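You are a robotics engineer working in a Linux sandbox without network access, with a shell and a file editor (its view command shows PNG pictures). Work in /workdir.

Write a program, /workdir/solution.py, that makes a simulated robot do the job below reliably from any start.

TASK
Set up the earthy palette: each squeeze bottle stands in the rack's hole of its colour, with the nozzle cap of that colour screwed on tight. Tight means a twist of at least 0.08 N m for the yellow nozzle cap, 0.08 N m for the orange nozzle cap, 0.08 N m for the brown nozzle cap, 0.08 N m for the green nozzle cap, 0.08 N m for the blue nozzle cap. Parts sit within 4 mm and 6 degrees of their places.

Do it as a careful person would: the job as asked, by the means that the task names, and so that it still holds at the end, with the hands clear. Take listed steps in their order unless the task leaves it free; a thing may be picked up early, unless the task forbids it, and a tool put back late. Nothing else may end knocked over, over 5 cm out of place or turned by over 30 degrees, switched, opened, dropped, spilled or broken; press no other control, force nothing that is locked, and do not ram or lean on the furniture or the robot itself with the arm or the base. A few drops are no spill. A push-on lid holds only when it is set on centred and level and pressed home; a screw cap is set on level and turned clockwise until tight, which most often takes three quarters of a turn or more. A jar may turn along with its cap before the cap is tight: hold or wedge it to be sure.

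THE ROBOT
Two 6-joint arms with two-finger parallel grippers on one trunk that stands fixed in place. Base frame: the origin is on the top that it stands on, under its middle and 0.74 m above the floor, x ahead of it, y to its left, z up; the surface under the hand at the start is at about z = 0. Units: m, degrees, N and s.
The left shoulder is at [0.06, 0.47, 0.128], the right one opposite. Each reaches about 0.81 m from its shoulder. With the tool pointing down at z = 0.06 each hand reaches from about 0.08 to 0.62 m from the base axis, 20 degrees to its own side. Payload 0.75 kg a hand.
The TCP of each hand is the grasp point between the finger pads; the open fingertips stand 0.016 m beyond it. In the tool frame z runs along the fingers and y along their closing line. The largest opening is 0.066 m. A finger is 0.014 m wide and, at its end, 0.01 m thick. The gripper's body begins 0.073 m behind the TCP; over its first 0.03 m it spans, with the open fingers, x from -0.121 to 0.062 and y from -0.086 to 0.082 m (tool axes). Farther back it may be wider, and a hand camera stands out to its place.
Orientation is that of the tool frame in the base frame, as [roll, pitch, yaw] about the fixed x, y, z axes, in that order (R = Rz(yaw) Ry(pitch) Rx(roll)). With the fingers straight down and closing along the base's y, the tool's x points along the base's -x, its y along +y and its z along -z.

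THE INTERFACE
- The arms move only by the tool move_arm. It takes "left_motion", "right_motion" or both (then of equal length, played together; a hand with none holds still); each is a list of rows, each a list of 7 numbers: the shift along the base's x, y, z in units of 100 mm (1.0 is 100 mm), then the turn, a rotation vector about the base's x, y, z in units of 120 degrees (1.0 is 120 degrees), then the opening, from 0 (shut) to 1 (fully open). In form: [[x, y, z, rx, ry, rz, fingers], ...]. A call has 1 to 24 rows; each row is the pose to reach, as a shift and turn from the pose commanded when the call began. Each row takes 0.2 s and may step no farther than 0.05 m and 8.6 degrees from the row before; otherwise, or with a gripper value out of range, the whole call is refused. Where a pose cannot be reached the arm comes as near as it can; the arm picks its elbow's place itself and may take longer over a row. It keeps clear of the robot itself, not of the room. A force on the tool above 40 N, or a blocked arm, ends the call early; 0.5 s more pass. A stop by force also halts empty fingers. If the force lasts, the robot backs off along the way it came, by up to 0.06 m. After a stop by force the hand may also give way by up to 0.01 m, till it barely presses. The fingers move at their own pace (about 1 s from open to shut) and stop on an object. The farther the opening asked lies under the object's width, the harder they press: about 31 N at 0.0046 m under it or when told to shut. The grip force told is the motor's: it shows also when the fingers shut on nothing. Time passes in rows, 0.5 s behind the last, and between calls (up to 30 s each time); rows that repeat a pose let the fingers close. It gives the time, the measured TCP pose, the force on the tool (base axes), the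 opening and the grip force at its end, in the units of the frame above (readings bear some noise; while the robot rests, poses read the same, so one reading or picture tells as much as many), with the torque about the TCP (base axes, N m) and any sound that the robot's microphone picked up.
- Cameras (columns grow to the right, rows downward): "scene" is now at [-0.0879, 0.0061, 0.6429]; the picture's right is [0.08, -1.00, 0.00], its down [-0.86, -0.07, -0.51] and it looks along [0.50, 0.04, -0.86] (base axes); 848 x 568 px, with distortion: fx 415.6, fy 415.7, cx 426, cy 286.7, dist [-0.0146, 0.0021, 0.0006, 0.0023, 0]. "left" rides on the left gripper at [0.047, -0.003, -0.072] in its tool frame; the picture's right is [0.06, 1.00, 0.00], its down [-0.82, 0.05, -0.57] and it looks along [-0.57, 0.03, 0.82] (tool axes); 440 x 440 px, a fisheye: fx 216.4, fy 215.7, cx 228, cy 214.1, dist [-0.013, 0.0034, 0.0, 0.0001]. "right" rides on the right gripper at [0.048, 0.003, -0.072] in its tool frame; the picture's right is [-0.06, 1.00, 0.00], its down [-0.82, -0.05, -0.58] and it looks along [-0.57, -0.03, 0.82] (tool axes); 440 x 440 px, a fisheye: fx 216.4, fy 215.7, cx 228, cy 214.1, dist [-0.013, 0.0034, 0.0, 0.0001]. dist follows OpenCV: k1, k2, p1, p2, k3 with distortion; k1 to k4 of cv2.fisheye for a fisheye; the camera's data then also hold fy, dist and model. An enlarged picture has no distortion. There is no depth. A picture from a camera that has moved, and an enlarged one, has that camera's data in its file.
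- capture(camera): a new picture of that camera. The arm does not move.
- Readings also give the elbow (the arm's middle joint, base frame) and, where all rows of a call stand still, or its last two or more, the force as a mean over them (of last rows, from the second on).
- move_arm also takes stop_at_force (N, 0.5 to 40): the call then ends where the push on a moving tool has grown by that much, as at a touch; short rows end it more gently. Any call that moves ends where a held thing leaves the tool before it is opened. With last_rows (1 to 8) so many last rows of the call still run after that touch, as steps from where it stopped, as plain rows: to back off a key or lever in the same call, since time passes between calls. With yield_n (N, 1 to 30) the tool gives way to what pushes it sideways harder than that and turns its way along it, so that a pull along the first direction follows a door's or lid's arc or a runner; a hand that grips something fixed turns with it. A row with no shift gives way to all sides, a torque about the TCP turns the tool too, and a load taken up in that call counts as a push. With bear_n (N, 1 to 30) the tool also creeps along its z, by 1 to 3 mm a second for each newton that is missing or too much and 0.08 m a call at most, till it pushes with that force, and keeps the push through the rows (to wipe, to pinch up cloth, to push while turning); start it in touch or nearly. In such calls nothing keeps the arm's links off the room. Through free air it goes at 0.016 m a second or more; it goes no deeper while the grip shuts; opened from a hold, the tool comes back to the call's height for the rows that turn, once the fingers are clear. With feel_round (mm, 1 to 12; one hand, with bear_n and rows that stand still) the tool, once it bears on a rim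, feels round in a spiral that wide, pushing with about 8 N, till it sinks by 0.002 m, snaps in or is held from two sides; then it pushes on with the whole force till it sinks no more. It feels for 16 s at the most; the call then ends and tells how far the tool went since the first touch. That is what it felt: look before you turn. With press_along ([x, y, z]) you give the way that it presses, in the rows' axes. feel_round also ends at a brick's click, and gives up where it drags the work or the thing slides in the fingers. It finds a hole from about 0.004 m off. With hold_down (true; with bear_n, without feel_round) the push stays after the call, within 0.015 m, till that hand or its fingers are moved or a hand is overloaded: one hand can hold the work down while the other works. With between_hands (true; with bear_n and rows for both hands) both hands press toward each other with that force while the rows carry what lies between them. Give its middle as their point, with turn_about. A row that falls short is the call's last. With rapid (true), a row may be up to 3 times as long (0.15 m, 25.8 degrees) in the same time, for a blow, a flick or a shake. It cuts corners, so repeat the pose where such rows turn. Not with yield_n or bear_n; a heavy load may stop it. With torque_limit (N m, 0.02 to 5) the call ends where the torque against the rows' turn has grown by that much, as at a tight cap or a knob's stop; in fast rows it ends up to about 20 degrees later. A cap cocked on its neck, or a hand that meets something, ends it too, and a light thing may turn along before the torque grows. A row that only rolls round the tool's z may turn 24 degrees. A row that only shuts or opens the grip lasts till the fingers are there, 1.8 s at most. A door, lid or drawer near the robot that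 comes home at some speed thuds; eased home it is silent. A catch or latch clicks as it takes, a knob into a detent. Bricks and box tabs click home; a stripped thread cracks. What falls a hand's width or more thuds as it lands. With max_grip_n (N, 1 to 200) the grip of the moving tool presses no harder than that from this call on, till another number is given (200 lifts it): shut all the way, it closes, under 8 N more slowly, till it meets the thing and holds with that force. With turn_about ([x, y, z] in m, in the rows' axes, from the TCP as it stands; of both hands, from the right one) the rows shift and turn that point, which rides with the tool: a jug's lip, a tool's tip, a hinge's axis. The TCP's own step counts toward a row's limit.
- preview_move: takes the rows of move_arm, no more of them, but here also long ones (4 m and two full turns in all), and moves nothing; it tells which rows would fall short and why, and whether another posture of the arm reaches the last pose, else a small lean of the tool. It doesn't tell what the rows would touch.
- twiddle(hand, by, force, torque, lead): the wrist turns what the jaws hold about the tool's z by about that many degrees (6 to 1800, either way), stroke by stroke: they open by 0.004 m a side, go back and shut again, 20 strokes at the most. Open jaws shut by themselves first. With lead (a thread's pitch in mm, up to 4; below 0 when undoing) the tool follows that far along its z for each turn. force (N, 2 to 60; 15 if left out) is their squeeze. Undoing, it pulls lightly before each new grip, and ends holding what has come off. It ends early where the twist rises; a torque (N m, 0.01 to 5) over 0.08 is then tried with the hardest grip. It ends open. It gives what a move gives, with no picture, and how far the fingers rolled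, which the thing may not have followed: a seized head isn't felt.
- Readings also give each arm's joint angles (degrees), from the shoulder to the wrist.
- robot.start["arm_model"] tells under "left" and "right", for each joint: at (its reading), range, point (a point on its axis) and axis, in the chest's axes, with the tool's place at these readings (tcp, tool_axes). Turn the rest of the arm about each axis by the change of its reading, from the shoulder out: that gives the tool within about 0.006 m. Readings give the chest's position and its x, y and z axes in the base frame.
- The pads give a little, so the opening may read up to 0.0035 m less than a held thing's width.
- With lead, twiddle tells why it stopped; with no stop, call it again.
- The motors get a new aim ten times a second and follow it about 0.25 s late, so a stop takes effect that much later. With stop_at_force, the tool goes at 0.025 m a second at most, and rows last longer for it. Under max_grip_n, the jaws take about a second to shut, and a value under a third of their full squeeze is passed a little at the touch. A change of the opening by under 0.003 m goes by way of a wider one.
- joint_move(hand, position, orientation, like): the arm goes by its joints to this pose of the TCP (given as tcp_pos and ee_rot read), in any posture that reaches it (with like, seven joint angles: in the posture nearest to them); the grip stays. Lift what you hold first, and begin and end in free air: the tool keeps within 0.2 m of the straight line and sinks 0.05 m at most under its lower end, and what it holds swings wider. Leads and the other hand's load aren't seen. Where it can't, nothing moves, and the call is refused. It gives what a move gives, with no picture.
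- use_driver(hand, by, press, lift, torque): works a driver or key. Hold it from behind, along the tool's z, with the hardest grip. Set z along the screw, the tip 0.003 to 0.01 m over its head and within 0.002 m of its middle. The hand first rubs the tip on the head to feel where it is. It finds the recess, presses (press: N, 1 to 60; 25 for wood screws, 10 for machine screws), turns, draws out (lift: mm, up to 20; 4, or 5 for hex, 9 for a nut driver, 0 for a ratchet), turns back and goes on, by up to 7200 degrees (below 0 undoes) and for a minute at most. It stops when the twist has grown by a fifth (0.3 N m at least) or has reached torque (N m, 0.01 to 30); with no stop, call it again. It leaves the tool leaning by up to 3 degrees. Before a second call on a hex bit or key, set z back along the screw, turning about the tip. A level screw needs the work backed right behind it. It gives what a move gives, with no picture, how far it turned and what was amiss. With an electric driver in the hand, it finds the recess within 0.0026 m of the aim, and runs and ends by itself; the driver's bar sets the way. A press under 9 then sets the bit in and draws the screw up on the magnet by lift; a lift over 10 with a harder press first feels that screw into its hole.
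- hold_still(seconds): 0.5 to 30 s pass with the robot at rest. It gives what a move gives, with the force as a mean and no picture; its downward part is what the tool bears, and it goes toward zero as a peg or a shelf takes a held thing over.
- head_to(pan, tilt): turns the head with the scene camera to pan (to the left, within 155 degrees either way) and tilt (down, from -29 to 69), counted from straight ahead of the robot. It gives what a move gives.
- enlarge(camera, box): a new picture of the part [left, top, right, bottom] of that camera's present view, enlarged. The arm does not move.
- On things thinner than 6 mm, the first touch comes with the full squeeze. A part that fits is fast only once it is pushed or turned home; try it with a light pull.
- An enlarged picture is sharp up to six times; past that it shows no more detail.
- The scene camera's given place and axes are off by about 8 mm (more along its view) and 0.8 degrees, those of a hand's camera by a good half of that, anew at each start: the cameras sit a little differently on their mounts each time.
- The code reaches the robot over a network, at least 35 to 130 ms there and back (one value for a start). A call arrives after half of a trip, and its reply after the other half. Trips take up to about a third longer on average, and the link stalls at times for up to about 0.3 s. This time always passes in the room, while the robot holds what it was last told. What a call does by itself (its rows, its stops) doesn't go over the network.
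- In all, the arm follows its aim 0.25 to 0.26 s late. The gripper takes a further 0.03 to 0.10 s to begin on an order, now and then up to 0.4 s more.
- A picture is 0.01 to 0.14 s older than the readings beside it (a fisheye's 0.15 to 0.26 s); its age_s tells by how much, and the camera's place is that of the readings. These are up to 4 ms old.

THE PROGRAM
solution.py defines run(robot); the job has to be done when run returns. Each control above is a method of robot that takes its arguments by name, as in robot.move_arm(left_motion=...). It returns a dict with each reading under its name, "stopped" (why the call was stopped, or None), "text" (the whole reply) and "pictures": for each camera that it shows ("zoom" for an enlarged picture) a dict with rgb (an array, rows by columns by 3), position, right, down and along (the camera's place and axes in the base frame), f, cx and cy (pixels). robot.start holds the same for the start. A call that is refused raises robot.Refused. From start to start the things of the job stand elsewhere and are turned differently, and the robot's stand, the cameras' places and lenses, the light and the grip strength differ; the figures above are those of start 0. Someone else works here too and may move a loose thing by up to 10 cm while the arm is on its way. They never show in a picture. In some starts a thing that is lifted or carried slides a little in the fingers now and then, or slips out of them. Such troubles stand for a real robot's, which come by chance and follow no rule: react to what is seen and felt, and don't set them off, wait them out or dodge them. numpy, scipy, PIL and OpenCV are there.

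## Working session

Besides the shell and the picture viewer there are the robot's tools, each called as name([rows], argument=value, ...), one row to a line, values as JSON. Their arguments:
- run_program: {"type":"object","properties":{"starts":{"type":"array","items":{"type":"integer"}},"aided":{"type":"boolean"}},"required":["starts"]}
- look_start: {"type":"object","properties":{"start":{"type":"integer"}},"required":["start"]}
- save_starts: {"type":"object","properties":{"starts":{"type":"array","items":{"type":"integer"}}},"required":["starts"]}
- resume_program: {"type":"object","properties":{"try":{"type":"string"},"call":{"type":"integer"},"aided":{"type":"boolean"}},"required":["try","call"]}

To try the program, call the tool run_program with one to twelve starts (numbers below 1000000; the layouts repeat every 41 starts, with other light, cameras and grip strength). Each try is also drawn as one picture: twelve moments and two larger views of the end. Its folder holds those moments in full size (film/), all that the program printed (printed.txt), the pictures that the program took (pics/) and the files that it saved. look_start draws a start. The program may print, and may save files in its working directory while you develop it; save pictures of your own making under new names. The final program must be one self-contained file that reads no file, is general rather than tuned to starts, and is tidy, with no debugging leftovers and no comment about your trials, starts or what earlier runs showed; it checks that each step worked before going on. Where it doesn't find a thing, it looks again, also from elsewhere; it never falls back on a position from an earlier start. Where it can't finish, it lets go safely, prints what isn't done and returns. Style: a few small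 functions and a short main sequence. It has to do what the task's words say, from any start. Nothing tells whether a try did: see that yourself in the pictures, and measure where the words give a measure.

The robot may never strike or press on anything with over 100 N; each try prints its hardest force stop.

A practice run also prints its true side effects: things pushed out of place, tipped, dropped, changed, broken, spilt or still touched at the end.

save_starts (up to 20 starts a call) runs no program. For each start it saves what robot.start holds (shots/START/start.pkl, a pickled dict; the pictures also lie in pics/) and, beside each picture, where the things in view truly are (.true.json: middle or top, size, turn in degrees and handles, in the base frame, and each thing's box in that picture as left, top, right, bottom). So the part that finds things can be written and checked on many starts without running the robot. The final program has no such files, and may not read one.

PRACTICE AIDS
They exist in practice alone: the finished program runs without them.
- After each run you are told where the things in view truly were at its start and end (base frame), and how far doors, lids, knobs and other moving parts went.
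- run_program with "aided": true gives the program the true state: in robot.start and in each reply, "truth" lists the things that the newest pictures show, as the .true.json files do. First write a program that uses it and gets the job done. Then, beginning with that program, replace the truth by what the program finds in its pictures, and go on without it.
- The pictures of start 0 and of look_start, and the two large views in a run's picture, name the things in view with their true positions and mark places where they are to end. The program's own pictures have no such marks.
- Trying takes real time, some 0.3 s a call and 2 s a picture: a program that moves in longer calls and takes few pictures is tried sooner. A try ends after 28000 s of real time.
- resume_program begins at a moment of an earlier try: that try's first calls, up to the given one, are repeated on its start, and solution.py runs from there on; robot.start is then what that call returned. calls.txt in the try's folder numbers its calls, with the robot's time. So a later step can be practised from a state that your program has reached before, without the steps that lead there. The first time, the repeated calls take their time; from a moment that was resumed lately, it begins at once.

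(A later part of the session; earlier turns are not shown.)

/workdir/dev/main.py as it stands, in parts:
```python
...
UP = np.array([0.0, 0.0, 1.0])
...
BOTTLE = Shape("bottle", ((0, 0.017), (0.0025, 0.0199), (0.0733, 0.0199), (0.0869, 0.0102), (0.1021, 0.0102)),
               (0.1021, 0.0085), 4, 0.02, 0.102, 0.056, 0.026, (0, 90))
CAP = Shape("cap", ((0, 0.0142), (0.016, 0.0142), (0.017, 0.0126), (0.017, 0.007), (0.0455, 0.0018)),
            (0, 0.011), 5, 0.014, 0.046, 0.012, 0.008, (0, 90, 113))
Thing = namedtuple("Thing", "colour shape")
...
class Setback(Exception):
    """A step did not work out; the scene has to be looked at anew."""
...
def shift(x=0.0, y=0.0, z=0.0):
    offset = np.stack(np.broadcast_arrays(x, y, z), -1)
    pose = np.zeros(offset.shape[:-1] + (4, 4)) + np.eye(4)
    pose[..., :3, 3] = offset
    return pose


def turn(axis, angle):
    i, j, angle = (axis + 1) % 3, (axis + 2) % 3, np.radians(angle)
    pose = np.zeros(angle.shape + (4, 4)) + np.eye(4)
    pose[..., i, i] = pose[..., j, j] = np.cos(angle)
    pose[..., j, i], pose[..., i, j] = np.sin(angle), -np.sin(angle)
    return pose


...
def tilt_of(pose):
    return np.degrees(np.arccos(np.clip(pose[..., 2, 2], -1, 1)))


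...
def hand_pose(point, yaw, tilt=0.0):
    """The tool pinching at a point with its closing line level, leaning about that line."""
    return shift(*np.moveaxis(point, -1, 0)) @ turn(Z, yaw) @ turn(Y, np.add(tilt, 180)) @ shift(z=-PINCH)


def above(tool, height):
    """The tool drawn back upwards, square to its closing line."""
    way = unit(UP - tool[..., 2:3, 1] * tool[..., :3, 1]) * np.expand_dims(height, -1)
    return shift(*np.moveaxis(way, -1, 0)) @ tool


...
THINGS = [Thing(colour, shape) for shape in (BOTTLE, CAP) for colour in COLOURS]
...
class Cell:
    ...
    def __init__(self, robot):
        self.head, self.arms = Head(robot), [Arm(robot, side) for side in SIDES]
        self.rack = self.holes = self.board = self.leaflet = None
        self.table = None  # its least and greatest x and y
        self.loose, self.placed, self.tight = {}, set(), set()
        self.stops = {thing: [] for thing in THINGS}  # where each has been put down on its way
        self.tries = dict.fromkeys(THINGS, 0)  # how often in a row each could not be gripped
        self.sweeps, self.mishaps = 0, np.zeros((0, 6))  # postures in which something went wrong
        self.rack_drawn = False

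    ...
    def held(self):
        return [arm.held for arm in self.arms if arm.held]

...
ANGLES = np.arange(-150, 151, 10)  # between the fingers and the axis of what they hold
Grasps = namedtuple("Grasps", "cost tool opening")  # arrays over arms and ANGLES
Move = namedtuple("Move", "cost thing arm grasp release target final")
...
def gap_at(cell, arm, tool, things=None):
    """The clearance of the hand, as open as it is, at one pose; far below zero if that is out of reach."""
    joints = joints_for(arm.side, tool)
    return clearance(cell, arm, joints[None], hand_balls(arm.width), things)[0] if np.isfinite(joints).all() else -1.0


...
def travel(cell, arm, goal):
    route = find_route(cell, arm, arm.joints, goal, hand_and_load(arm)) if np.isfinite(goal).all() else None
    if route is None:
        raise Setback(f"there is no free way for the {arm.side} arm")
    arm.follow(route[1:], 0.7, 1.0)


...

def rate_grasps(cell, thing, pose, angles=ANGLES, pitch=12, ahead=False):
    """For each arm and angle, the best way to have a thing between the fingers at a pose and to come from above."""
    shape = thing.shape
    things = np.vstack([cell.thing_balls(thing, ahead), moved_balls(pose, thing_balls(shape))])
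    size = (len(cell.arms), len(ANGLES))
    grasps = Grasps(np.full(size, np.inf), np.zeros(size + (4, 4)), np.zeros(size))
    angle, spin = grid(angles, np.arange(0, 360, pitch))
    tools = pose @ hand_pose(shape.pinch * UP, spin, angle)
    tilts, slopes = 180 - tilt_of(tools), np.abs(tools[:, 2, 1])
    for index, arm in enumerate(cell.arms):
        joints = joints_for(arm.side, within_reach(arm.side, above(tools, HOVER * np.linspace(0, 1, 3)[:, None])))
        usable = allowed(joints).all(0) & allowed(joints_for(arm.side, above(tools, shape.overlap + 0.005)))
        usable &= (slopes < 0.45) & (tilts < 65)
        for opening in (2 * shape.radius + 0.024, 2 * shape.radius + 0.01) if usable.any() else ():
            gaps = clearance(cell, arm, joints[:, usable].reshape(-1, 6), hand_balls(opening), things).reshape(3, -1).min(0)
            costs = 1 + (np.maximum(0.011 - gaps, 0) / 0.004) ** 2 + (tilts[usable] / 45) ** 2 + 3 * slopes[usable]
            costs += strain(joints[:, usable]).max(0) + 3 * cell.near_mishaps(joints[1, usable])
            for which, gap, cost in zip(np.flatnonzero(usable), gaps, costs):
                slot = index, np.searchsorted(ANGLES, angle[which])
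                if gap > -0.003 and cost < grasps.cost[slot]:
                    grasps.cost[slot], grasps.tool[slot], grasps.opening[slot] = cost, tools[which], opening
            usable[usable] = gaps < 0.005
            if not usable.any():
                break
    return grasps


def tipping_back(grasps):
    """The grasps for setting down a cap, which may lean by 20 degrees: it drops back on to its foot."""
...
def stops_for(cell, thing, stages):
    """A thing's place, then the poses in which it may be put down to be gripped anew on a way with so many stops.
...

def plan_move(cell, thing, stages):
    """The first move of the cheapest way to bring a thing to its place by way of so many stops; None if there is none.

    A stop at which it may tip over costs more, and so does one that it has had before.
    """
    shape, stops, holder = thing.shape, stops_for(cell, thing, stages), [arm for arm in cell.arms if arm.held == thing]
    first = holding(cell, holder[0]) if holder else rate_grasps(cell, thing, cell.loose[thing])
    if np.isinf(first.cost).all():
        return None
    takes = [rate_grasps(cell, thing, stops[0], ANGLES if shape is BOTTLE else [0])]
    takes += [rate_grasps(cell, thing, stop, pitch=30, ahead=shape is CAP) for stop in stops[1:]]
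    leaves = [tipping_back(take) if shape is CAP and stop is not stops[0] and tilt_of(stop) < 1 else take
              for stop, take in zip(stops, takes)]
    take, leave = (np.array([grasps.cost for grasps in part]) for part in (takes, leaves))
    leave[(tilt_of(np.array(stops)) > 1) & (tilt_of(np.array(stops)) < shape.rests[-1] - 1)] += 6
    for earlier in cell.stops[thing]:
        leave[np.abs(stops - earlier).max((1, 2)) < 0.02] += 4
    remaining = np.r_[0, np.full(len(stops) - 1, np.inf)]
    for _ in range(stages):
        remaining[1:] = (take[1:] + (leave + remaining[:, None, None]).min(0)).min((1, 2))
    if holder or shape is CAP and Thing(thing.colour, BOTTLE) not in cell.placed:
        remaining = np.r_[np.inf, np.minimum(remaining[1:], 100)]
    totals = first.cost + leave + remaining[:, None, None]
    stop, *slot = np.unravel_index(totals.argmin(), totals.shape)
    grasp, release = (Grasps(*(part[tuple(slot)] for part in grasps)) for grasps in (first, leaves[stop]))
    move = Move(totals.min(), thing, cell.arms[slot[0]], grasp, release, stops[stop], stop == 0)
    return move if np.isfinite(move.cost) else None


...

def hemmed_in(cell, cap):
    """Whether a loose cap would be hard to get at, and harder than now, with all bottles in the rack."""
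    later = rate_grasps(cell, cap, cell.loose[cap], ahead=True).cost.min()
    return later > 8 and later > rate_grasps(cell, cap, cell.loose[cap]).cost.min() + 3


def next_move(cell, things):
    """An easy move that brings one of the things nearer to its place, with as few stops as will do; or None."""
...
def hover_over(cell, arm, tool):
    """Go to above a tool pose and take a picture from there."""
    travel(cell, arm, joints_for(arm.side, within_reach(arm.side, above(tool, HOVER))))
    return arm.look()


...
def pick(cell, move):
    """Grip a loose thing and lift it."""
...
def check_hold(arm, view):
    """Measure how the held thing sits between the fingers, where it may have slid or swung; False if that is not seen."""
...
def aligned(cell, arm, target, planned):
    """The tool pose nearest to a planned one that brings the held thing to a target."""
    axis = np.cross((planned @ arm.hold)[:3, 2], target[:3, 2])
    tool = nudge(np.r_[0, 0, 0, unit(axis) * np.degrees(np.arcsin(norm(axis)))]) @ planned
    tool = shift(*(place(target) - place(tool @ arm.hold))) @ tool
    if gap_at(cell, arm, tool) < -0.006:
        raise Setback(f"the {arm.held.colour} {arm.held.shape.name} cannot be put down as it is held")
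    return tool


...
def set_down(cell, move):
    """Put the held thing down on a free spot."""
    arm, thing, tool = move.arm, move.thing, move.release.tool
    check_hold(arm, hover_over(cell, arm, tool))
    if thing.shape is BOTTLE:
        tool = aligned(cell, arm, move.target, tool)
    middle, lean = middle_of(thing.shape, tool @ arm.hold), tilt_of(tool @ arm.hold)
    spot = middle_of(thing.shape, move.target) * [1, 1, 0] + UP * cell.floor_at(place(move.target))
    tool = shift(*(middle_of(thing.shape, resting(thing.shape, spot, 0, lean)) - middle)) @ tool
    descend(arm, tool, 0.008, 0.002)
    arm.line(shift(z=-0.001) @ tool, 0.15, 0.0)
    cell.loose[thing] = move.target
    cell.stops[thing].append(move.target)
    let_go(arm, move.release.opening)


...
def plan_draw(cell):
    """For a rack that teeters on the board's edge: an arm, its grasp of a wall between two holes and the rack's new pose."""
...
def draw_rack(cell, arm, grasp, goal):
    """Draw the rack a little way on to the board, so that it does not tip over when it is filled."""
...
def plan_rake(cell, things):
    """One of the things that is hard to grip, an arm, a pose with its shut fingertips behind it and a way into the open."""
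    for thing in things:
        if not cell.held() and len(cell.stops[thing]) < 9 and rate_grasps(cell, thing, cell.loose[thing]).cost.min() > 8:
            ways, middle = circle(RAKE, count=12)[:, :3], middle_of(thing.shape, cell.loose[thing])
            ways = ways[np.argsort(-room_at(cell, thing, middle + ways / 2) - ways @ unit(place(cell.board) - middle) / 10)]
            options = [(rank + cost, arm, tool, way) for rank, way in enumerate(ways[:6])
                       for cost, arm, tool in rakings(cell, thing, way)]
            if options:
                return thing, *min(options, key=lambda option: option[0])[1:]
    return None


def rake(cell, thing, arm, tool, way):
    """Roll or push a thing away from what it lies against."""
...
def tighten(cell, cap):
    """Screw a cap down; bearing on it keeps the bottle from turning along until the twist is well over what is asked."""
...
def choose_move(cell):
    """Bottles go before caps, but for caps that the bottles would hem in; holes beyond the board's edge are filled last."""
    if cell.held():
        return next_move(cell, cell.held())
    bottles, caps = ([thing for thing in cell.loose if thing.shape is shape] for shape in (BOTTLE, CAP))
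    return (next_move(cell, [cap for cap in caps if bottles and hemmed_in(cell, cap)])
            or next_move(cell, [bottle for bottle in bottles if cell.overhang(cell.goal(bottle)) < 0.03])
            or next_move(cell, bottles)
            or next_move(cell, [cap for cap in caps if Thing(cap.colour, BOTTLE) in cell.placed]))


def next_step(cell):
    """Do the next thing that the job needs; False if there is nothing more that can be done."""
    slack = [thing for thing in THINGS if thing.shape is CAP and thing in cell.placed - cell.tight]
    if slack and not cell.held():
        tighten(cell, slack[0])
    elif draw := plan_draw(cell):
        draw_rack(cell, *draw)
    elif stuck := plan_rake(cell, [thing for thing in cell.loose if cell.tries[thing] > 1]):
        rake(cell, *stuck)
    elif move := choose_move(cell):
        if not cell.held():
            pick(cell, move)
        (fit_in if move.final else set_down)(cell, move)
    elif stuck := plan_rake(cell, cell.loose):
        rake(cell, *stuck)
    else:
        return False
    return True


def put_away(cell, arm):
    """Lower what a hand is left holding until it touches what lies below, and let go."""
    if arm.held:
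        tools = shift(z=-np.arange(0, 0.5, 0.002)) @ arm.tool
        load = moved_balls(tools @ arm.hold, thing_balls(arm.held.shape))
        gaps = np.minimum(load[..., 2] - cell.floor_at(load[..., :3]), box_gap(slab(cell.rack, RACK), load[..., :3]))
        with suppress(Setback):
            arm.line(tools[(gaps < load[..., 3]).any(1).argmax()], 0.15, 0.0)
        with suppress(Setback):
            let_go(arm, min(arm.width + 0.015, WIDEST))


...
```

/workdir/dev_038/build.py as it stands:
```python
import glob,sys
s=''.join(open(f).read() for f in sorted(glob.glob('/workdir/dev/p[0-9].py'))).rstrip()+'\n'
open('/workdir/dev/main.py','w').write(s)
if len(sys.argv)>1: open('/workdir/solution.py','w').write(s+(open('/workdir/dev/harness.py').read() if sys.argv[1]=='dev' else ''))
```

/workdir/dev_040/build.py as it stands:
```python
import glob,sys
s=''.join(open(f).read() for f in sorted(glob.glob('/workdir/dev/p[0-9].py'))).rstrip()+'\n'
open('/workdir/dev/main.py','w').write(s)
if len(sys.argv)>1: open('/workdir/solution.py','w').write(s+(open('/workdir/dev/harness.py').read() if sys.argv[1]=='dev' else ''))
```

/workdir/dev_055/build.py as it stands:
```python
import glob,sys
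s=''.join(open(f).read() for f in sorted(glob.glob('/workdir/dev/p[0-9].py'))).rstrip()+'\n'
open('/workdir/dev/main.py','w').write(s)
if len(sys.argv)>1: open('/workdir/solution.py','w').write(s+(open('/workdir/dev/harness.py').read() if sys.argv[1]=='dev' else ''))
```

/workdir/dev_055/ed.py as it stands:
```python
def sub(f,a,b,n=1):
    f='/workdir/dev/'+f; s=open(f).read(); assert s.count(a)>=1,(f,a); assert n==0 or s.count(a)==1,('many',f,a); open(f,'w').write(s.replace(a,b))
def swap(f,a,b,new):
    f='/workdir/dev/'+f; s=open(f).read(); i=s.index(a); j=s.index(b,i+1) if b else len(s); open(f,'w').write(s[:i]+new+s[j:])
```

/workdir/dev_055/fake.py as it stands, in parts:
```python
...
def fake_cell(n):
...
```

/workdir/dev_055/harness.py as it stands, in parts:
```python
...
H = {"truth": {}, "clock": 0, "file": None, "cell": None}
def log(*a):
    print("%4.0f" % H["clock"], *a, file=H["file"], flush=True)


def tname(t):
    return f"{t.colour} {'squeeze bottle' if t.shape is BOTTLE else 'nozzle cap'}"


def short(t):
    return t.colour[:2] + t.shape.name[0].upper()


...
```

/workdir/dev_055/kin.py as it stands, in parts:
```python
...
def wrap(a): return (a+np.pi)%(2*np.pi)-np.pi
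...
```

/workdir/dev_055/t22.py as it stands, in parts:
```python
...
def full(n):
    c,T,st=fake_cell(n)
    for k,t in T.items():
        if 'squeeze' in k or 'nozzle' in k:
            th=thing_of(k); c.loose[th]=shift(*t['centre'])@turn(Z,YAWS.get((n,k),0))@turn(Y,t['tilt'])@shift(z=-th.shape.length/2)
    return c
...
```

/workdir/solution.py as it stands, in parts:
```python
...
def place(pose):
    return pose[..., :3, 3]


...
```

```bash
cd /workdir/runs/055_start613; ls; ls pics | wc -l; ls pics | tail -5; sed -n '1,400p' calls.txt | cut -c1-150 | sed -n '150,260p'
```

```text
calls.txt
film
film.png
pics
printed.txt
solution.py
220
455_scene.png
458_left.json
458_left.png
464_scene.json
464_scene.png
150 309.7 s move_arm
151 314.1 s move_arm
152 314.4 s capture
153 325.4 s move_arm
154 325.8 s capture
155 327.6 s preview_move
156 327.7 s preview_move
157 327.8 s preview_move
158 329.0 s move_arm
159 330.4 s move_arm
160 331.4 s move_arm
161 333.1 s move_arm
162 334.9 s move_arm
163 335.3 s capture
164 340.7 s move_arm
165 343.6 s move_arm
166 344.0 s capture
167 347.8 s move_arm
168 352.4 s move_arm
169 353.3 s joint_move
170 354.1 s joint_move
171 354.5 s capture
172 364.0 s move_arm
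173 364.4 s capture
174 367.5 s move_arm
175 372.9 s move_arm
176 373.7 s joint_move
177 374.5 s joint_move
178 374.9 s capture
179 381.2 s move_arm
180 384.4 s move_arm
181 384.8 s capture
182 387.8 s move_arm
183 391.1 s move_arm
184 394.3 s move_arm
185 395.1 s joint_move
186 395.9 s joint_move
187 396.3 s capture
188 403.9 s move_arm
189 404.2 s capture
190 408.0 s move_arm
191 411.9 s move_arm
192 412.7 s joint_move
193 413.5 s joint_move
194 413.9 s capture
195 421.7 s move_arm
196 425.5 s move_arm
197 425.9 s capture
198 429.1 s move_arm
199 432.7 s move_arm
200 436.3 s move_arm
201 437.1 s joint_move
202 438.0 s joint_move
203 438.4 s capture
204 446.1 s move_arm
205 449.7 s move_arm
206 450.0 s capture
207 453.5 s move_arm
208 457.2 s move_arm
209 460.8 s move_arm
210 461.6 s joint_move
211 462.4 s joint_move
212 462.7 s capture
213 470.3 s move_arm
214 473.7 s move_arm
215 474.0 s capture
216 477.1 s move_arm
217 480.4 s move_arm
218 483.6 s move_arm
219 484.4 s joint_move
220 485.2 s joint_move
221 485.6 s capture
222 493.1 s move_arm
223 496.9 s move_arm
224 497.3 s capture
225 500.4 s move_arm
226 504.0 s move_arm
227 507.6 s move_arm
228 508.4 s joint_move
229 509.2 s joint_move
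230 509.6 s capture
231 517.5 s move_arm
232 521.5 s move_arm
233 521.9 s capture
234 525.1 s move_arm
235 529.2 s move_arm
236 533.1 s move_arm
237 534.0 s joint_move
238 534.8 s joint_move
239 535.1 s capture
240 543.2 s move_arm
241 547.4 s move_arm
242 547.8 s capture
243 551.1 s move_arm
244 555.2 s move_arm
245 559.2 s move_arm
246 560.0 s joint_move
247 560.8 s joint_move
248 561.2 s capture
249 569.0 s move_arm
250 573.0 s move_arm
251 573.4 s capture
252 577.0 s move_arm
253 581.1 s move_arm
254 585.1 s move_arm
255 585.9 s joint_move
256 586.6 s joint_move
257 587.0 s capture
258 596.7 s move_arm
259 600.7 s move_arm
260 601.1 s capture
```

View /workdir/runs/055_start613/film.png

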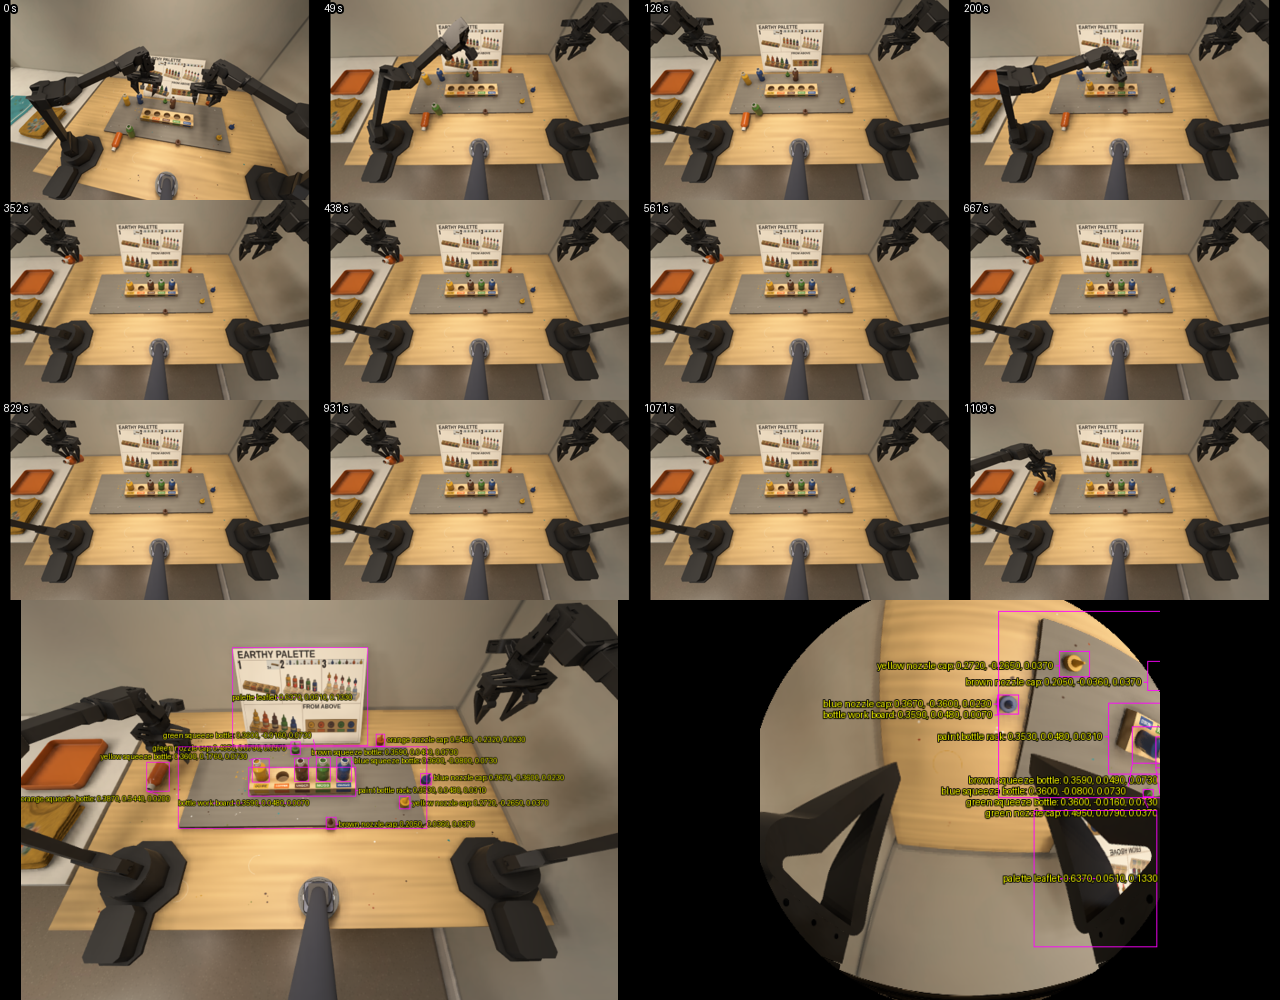

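```bash
cd /workdir/runs/055_start613; ls pics/*.png | awk -F/ '{print $2}' | tr '\n' ' ' | cut -c1-2200; python - <<'E'
import glob,cv2,numpy as np
fs=sorted(glob.glob('pics/*_left.png'))
fs=[f for f in fs if int(f[5:8])>=150]
sel=fs[:9]+fs[-3:]
ims=[cv2.imread(f) for f in sel]
for im,f in zip(ims,sel): cv2.putText(im,f[5:8],(10,30),0,1,(255,255,255),2)
cv2.imwrite('/workdir/pics/a.png',np.vstack([np.hstack(ims[i:i+4]) for i in (0,4,8)]))
E
```

```text
000_left.png 000_right.png 000_scene.png 004_scene.png 005_zoom.png 006_scene.png 010_left.png 015_left.png 017_left.png 022_left.png 025_left.png 028_left.png 034_right.png 040_right.png 043_right.png 046_right.png 048_right.png 052_right.png 056_scene.png 057_scene.png 058_zoom.png 059_zoom.png 060_zoom.png 061_zoom.png 062_zoom.png 064_zoom.png 065_zoom.png 066_zoom.png 067_zoom.png 068_zoom.png 071_left.png 080_left.png 083_left.png 095_scene.png 097_left.png 105_left.png 107_left.png 120_scene.png 122_left.png 130_left.png 132_left.png 149_scene.png 151_left.png 159_left.png 162_left.png 167_left.png 171_left.png 182_scene.png 184_left.png 194_left.png 197_left.png 203_scene.png 205_left.png 211_scene.png 214_left.png 221_scene.png 223_left.png 228_scene.png 231_left.png 238_scene.png 241_left.png 248_scene.png 251_left.png 257_scene.png 260_left.png 266_scene.png 269_left.png 275_scene.png 278_left.png 284_scene.png 287_left.png 293_scene.png 296_left.png 302_scene.png 305_left.png 311_scene.png 314_left.png 320_scene.png 323_left.png 329_scene.png 332_left.png 338_scene.png 341_left.png 347_scene.png 350_left.png 356_scene.png 359_left.png 365_scene.png 368_left.png 374_scene.png 377_left.png 383_scene.png 386_left.png 392_scene.png 395_left.png 401_scene.png 404_left.png 410_scene.png 413_left.png 419_scene.png 422_left.png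 428_scene.png 431_left.png 437_scene.png 440_left.png 446_scene.png 449_left.png 455_scene.png 458_left.png 464_scene.png 
```

View /workdir/pics/a.png

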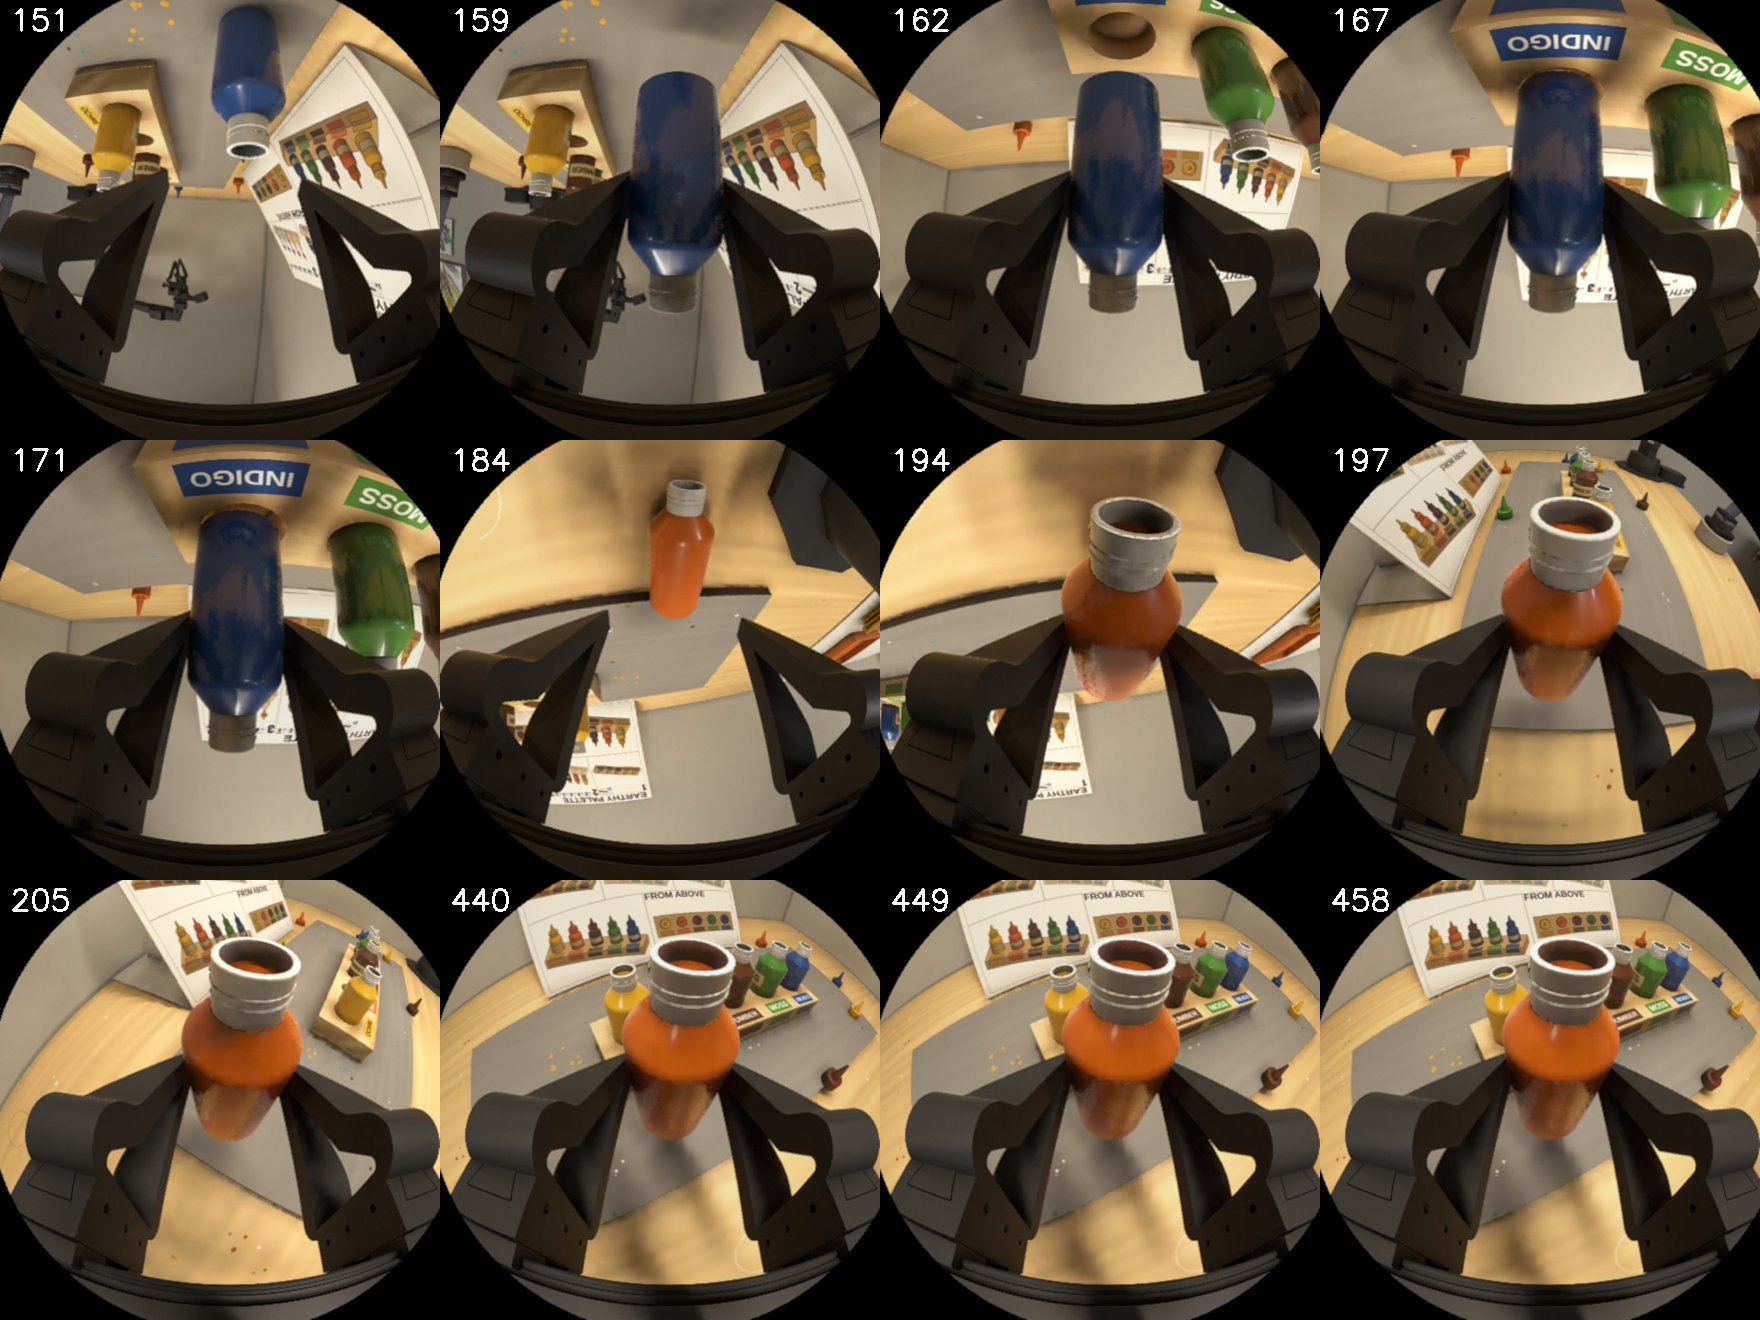

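```bash
cd /workdir; grep -l "cannot be put down" runs/*/printed.txt | xargs grep -c "cannot be put down"; cat runs/0[345]*/printed.txt | grep Setback | sed -E 's/(yellow|orange|brown|green|blue|left|right) //g; s/row [0-9]+//; s/at [0-9]+ N.*//' | cut -c1-90 | sort | uniq -c | sort -rn; cd dev; cat > e24.py <<'E'
from ed import *
sub('p7.py','''def rate_grasps(cell, thing, pose, angles=ANGLES, pitch=12, ahead=False):
    """For each arm and angle, the best way to have a thing between the fingers at a pose and to come from above."""
''','''def rate_grasps(cell, thing, pose, angles=ANGLES, pitch=12, ahead=False, hold=None):
    """For each arm and angle, the best way to have a thing between the fingers at a pose and to come from above.

    A given hold takes the place of the angles.
    """
''')
sub('p7.py','''    tools = pose @ hand_pose(shape.pinch * UP, spin, angle)
''','''    tools = pose @ (hand_pose(shape.pinch * UP, spin, angle) if hold is None else turn(Z, spin) @ inv(hold))
''')
swap('p7.py','def plan_move','def hemmed_in','''def drawback(cell, thing, stop):
    """The cost of a stop at which a thing may tip over, or that it has had before."""
    unsteady = 1 < tilt_of(stop) < thing.shape.rests[-1] - 1
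    return 6 * unsteady + 4 * sum(np.abs(stop - earlier).max() < 0.02 for earlier in cell.stops[thing])


def plan_move(cell, thing, stages):
    """The first move of the cheapest way to bring a thing to its place by way of so many stops; None if there is none."""
    shape, first = thing.shape, rate_grasps(cell, thing, cell.loose[thing])
    if np.isinf(first.cost).all():
        return None
    stops = stops_for(cell, thing, stages)
    takes = [rate_grasps(cell, thing, stops[0], ANGLES if shape is BOTTLE else [0])]
    takes += [rate_grasps(cell, thing, stop, pitch=30, ahead=shape is CAP) for stop in stops[1:]]
    leaves = [tipping_back(take) if shape is CAP and stop is not stops[0] and tilt_of(stop) < 1 else take
              for stop, take in zip(stops, takes)]
    take = np.array([grasps.cost for grasps in takes])
    leave = np.array([grasps.cost + drawback(cell, thing, stop) for stop, grasps in zip(stops, leaves)])
    remaining = np.r_[0, np.full(len(stops) - 1, np.inf)]
    for _ in range(stages):
        remaining[1:] = (take[1:] + (leave + remaining[:, None, None]).min(0)).min((1, 2))
    if shape is CAP and Thing(thing.colour, BOTTLE) not in cell.placed:
        remaining = np.r_[np.inf, np.minimum(remaining[1:], 100)]
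    totals = first.cost + leave + remaining[:, None, None]
    stop, *slot = np.unravel_index(totals.argmin(), totals.shape)
    grasp, release = (Grasps(*(part[tuple(slot)] for part in grasps)) for grasps in (first, leaves[stop]))
    move = Move(totals.min(), thing, cell.arms[slot[0]], grasp, release, stops[stop], stop == 0)
    return move if np.isfinite(move.cost) else None


def plan_release(cell, arm):
    """An easy move that puts down what a hand holds, as it truly sits in the fingers, upright if it can; or None."""
    thing, slot, moves = arm.held, (cell.arms.index(arm), len(ANGLES) // 2), []
    for stages, good_enough in ((1, 10), (2, 10), (3, np.inf)):
        for stop in stops_for(cell, thing, stages)[1:]:
            release = Grasps(*(part[slot] for part in rate_grasps(cell, thing, stop, [0], hold=arm.hold)))
            moves.append(Move(release.cost + drawback(cell, thing, stop), thing, arm, None, release, stop, False))
        if min([move.cost for move in moves], default=np.inf) < good_enough:
            return min(moves, key=lambda move: move.cost)
    return None


''')
sub('p7.py','''    if route is None:
''','''    if route is None:
        cell.mishaps = np.vstack([cell.mishaps, np.nan_to_num(goal)])
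''')
sub('p8.py','''    if gap_at(cell, arm, tool) < -0.006:
        raise Setback(f"the {arm.held''','''    if gap_at(cell, arm, shift(z=0.005) @ tool) < -0.006:
        raise Setback(f"the {arm.held''')
sub('p8.py','''    check_hold(arm, hover_over(cell, arm, tool))
    if thing.shape is BOTTLE:''','''    cell.stops[thing].append(move.target)
    check_hold(arm, hover_over(cell, arm, tool))
    if thing.shape is BOTTLE:''')
sub('p8.py','''    cell.loose[thing] = move.target
    cell.stops[thing].append(move.target)
''','''    cell.loose[thing], cell.tries[thing] = move.target, 0
''')
sub('p8.py','if not cell.held() and len(cell.stops[thing]) < 9 and','if len(cell.stops[thing]) < 12 and')
sub('p5.py','# how often in a row each could not be gripped','# how often in a row each could not be picked up or put down')
sub('p9.py','''    if cell.held():
        return next_move(cell, cell.held())
''','')
swap('p9.py','def next_step','def put_away','''def unload(cell, arm):
    """Free a hand that a setback has left holding a thing."""
    cell.tries[arm.held] += 1
    if cell.tries[arm.held] < 5 and (move := plan_release(cell, arm)):
        set_down(cell, move)
    else:
        put_away(cell, arm)


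def next_step(cell):
    """Do the next thing that the job needs; False if there is nothing more that can be done."""
    if laden := [arm for arm in cell.arms if arm.held]:
        unload(cell, laden[0])
    elif slack := [thing for thing in THINGS if thing.shape is CAP and thing in cell.placed - cell.tight]:
        tighten(cell, slack[0])
    elif draw := plan_draw(cell):
        draw_rack(cell, *draw)
    elif stuck := plan_rake(cell, [thing for thing in cell.loose if cell.tries[thing] > 1]):
        rake(cell, *stuck)
    elif move := choose_move(cell):
        pick(cell, move)
        (fit_in if move.final else set_down)(cell, move)
    elif stuck := plan_rake(cell, cell.loose):
        rake(cell, *stuck)
    else:
        return False
    return True


''')
E
python e24.py && python build.py && awk 'length>126{print FILENAME": "FNR": "length}' main.py; cat t6.py
```

```text
runs/028_start15/printed.txt:1
runs/055_start613/printed.txt:30
     44 Setback: the bottle is no longer there
     42 Setback: the cap is no longer there
     37 Setback: the bottle is not seen in its hole
     30 Setback: the bottle cannot be put down as it is held
     28 Setback: the arm was stopped: stopped in  (hand): the force on the tool passed its limit 
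     26 Setback: the arm was stopped: stopped in  (hand): the held thing the tool; the commanded p
     22 Setback: the arm was stopped: out of reach
     21 Setback: something is in the way of the hand
     10 Setback: the cap lies otherwise than expected
      9 Setback: there is no room to grip the bottle
      8 Setback: the rack has been moved
      8 Setback: the fingers did not close on the cap
      7 Setback: there is no free way for the arm
      6 Setback: the bottle has slipped
      2 Setback: the fingers did not close on the bottle
      2 Setback: the bottle does not sit well in the fingers
      1 Setback: the hand's pictures of the rack do not agree
      1 Setback: the cap is not on its bottle
      1 Setback: the cap does not sit well in the fingers
      1 Setback: the cap did not get tight
      1 Setback: the bottle has the fingers
      1 CRASH <run_path>.Setback: the hand's pictures of the rack do not agree
from fake import *
import sys
YAWS=pickle.load(open('/workdir/dev/yaws.pkl','rb'))
for n in map(int,sys.argv[1:]):
    c,T,st=fake_cell(n); t0=time.time()
    for k,t in T.items():
        if 'squeeze' in k or 'nozzle' in k:
            th=thing_of(k); yaw=0
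            if t['tilt']: yaw=YAWS[n,k]
            c.loose[th]=shift(*t['centre'])@turn(Z,yaw)@turn(Y,t['tilt'])@shift(z=-th.shape.length/2)
    out=[]; far=max(min(norm((place(c.goal(t))-shoulder_of(s))[:2]) for s in SIDES) for t in THINGS)
    for it in range(30):
        m=choose_move(c)
        if not m: break
        a=m.arm; hv=lambda t: joints_for(a.side,within_reach(a.side,above(t,HOVER))); flag=''
        if find_route(c,a,a.joints,hv(m.grasp.tool),hand_balls(m.grasp.opening)) is None: flag+='!1'
        a.held=m.thing; a.hold=inv(m.grasp.tool)@c.loose[m.thing]; a.width=a.opening=2*m.thing.shape.radius; l0=tilt_of(c.loose[m.thing]); c.forget(m.thing)
        if find_route(c,a,hv(m.grasp.tool),hv(m.release.tool),hand_and_load(a)) is None: flag+='!2'
        a.held=None; home=m.final
        if home: c.placed.add(m.thing)
        else: c.loose[m.thing]=m.target; c.stops[m.thing].append(m.target)
        if find_route(c,a,hv(m.release.tool),a.joints,hand_balls(m.release.opening)) is None: flag+='!3'
        if home and m.thing.shape is CAP:
            try: flag+='s%d'%plan_strokes(c,m.thing)[2] if plan_strokes(c,m.thing)[2]<320 else ''
            except Setback: flag+='!4'
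            c.tight.add(m.thing)
        flag+='r'*int(abs(m.grasp.tool[2,1])/.2+.1)+'R'*int(abs(m.release.tool[2,1])/.2+.1)
        if not home or m.cost>8 or flag: out.append('%s%s%s%s:%.0f%s'%(m.thing.colour[:2],m.thing.shape.name[0].upper(),'_' if l0>5 else '','' if home else '>L' if tilt_of(m.target)>5 else '>',m.cost,flag))
    print(n,'%.0fs far %.3f'%(time.time()-t0,far),it,' '.join(out),'LEFT' if c.loose else '',[(t.colour,t.shape.name,place(p)[:2],heading(p[:3,2]).round()) for t,p in c.loose.items()] or '',flush=True)
```

```bash
cd /workdir/dev; cat > scen2.py <<'E'


# ================================================================ FAULTS (development only)
MAX_SETBACKS = 22
real_pick, real_release, SEEN = pick, plan_release, {}


def pick(cell, move):
    lying = tilt_of(cell.loose[move.thing]) > 20
    real_pick(cell, move)
    key = (move.thing, SEEN.get(move.thing, 0) // 2) if lying else move.thing.shape
    SEEN[move.thing] = SEEN.get(move.thing, 0) + 1
    if key not in SEEN and len(SEEN) < 22 and (not lying or key[1] < 2):
        SEEN[key] = 1
        raise Setback("injected")


def plan_release(cell, arm):
    t0 = time.process_time()
    m = real_release(cell, arm)
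    log("RELEASE", short(arm.held), m and ("cost %.1f" % m.cost, place(m.target) * 1000, "lean %.0f" % tilt_of(m.target), "tilt %.0f" % (180 - tilt_of(m.release.tool))), "cpu %.1f" % (time.process_time() - t0))
    if arm.held.colour == "blue" and "drop" not in SEEN:
        SEEN["drop"] = 1
        log("FORCED PUT AWAY")
        return None
    return m


wrap("set_down", lambda r, cell, m: log("SET", H["truth"].get(tname(m.thing))))
wrap("put_away", lambda r, cell, arm: log("PUT AWAY"))
E
cat > t56.py <<'E'
from fake import *
for n in (2,17):
  for th,lean in ((Thing('orange',BOTTLE),90),(Thing('orange',CAP),113),(Thing('orange',CAP),90),(Thing('orange',CAP),0)):
    for ang in (-140,-110,-70,-55,-30,0,30,55,70,110,140):
        c,T,st=fake_cell(n); c.placed={t for t in THINGS if t.shape is BOTTLE and t!=th}
        if abs(abs(ang)-lean)>60: continue
        a=c.arms[0]; a.held=th; a.hold=inv(hand_pose((th.shape.pinch-.004)*UP,17,ang)); t0=time.time(); m=plan_release(c,a)
        print(n,th.shape.name,ang,m and ('%.1f'%m.cost,place(m.target).round(2),round(tilt_of(m.target)),round(180-tilt_of(m.release.tool))),'%.1fs'%(time.time()-t0),flush=True)
  break
E
OMP_NUM_THREADS=1 python t56.py; python build.py dev; cat scen2.py >> ../solution.py
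```

```text
2 bottle -140 ('2.9', array([0.3 , 0.  , 0.03]), 90, 50) 3.0s
2 bottle -110 ('1.6', array([0.3 , 0.29, 0.03]), 90, 21) 3.2s
2 bottle -70 ('1.5', array([0.2 , 0.27, 0.03]), 90, 21) 3.3s
2 bottle -55 ('2.8', array([0.46, 0.14, 0.01]), 0, 55) 1.3s
2 bottle -30 ('1.5', array([0.52, 0.32, 0.  ]), 0, 30) 1.3s
2 bottle 30 ('1.5', array([0.32, 0.26, 0.01]), 0, 30) 1.3s
2 bottle 55 ('2.5', array([0.42, 0.38, 0.01]), 0, 55) 1.8s
2 bottle 70 ('1.6', array([0.36, 0.23, 0.03]), 90, 21) 3.1s
2 bottle 110 ('1.5', array([0.39, 0.32, 0.03]), 90, 21) 3.4s
2 bottle 140 None 8.4s
2 cap -140 ('1.7', array([0.43, 0.35, 0.03]), 113, 27) 6.0s
2 cap -110 ('1.3', array([0.43, 0.37, 0.03]), 113, 6) 7.1s
2 cap -70 ('2.2', array([0.44, 0.34, 0.03]), 113, 43) 6.2s
2 cap -55 ('8.5', array([0.26, 0.24, 0.03]), 90, 35) 27.3s
2 cap 55 ('4.1', array([0.44, 0.34, 0.03]), 113, 58) 8.1s
2 cap 70 ('2.4', array([0.38, 0.23, 0.03]), 113, 43) 6.2s
2 cap 110 ('1.3', array([0.47, 0.36, 0.03]), 113, 6) 6.3s
2 cap 140 ('1.6', array([0.3 , 0.26, 0.03]), 113, 27) 5.5s
2 cap -140 ('1.7', array([0.43, 0.35, 0.03]), 113, 27) 5.9s
2 cap -110 ('1.3', array([0.43, 0.37, 0.03]), 113, 6) 6.3s
2 cap -70 ('2.2', array([0.44, 0.34, 0.03]), 113, 43) 6.0s
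2 cap -55 ('8.5', array([0.26, 0.24, 0.03]), 90, 35) 23.1s
2 cap -30 None 13.5s
2 cap 30 ('20.8', array([0.44, 0.34, 0.03]), 90, 60) 12.6s
2 cap 55 ('4.1', array([0.44, 0.34, 0.03]), 113, 58) 5.6s
2 cap 70 ('2.4', array([0.38, 0.23, 0.03]), 113, 43) 3.4s
2 cap 110 ('1.3', array([0.47, 0.36, 0.03]), 113, 6) 3.7s
2 cap 140 ('1.6', array([0.3 , 0.26, 0.03]), 113, 27) 3.7s
2 cap -55 ('8.5', array([0.26, 0.24, 0.03]), 90, 35) 16.0s
2 cap -30 None 12.9s
2 cap 0 ('8.6', array([0.43, 0.36, 0.01]), 0, 0) 1.7s
2 cap 30 ('20.8', array([0.44, 0.34, 0.03]), 90, 60) 12.6s
2 cap 55 ('4.1', array([0.44, 0.34, 0.03]), 113, 58) 6.8s
```

```bash
cd /workdir/dev; python - <<'E'
from ed import *
sub('p7.py','''            release = Grasps(*(part[slot] for part in rate_grasps(cell, thing, stop, [0], hold=arm.hold)))
''','''            grasps = rate_grasps(cell, thing, shift(z=0.003) @ stop, [0], hold=arm.hold)
            release = Grasps(*(part[slot] for part in grasps))
''')
E
sed -i 's/th.shape.pinch-.004/th.shape.pinch-.002/; s/for th,lean in .*/for th,lean in ((Thing("orange",CAP),0),):/; s/for ang in .*/for ang in (-55,-40,-20,0,20,40,55):/' t56.py; python build.py dev; cat scen2.py >> ../solution.py;  OMP_NUM_THREADS=1 python t56.py
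```

```text
2 cap -55 ('3.0', array([0.43, 0.36, 0.01]), 0, 55) 1.2s
2 cap -40 ('2.0', array([0.44, 0.24, 0.01]), 0, 40) 1.0s
2 cap -20 ('1.3', array([0.44, 0.24, 0.01]), 0, 20) 1.2s
2 cap 0 ('1.0', array([0.43, 0.36, 0.01]), 0, 0) 1.2s
2 cap 20 ('1.2', array([0.31, 0.38, 0.01]), 0, 20) 1.1s
2 cap 40 ('1.8', array([0.31, 0.38, 0.01]), 0, 40) 1.3s
2 cap 55 ('3.5', array([0.44, 0.34, 0.03]), 113, 58) 7.5s
```

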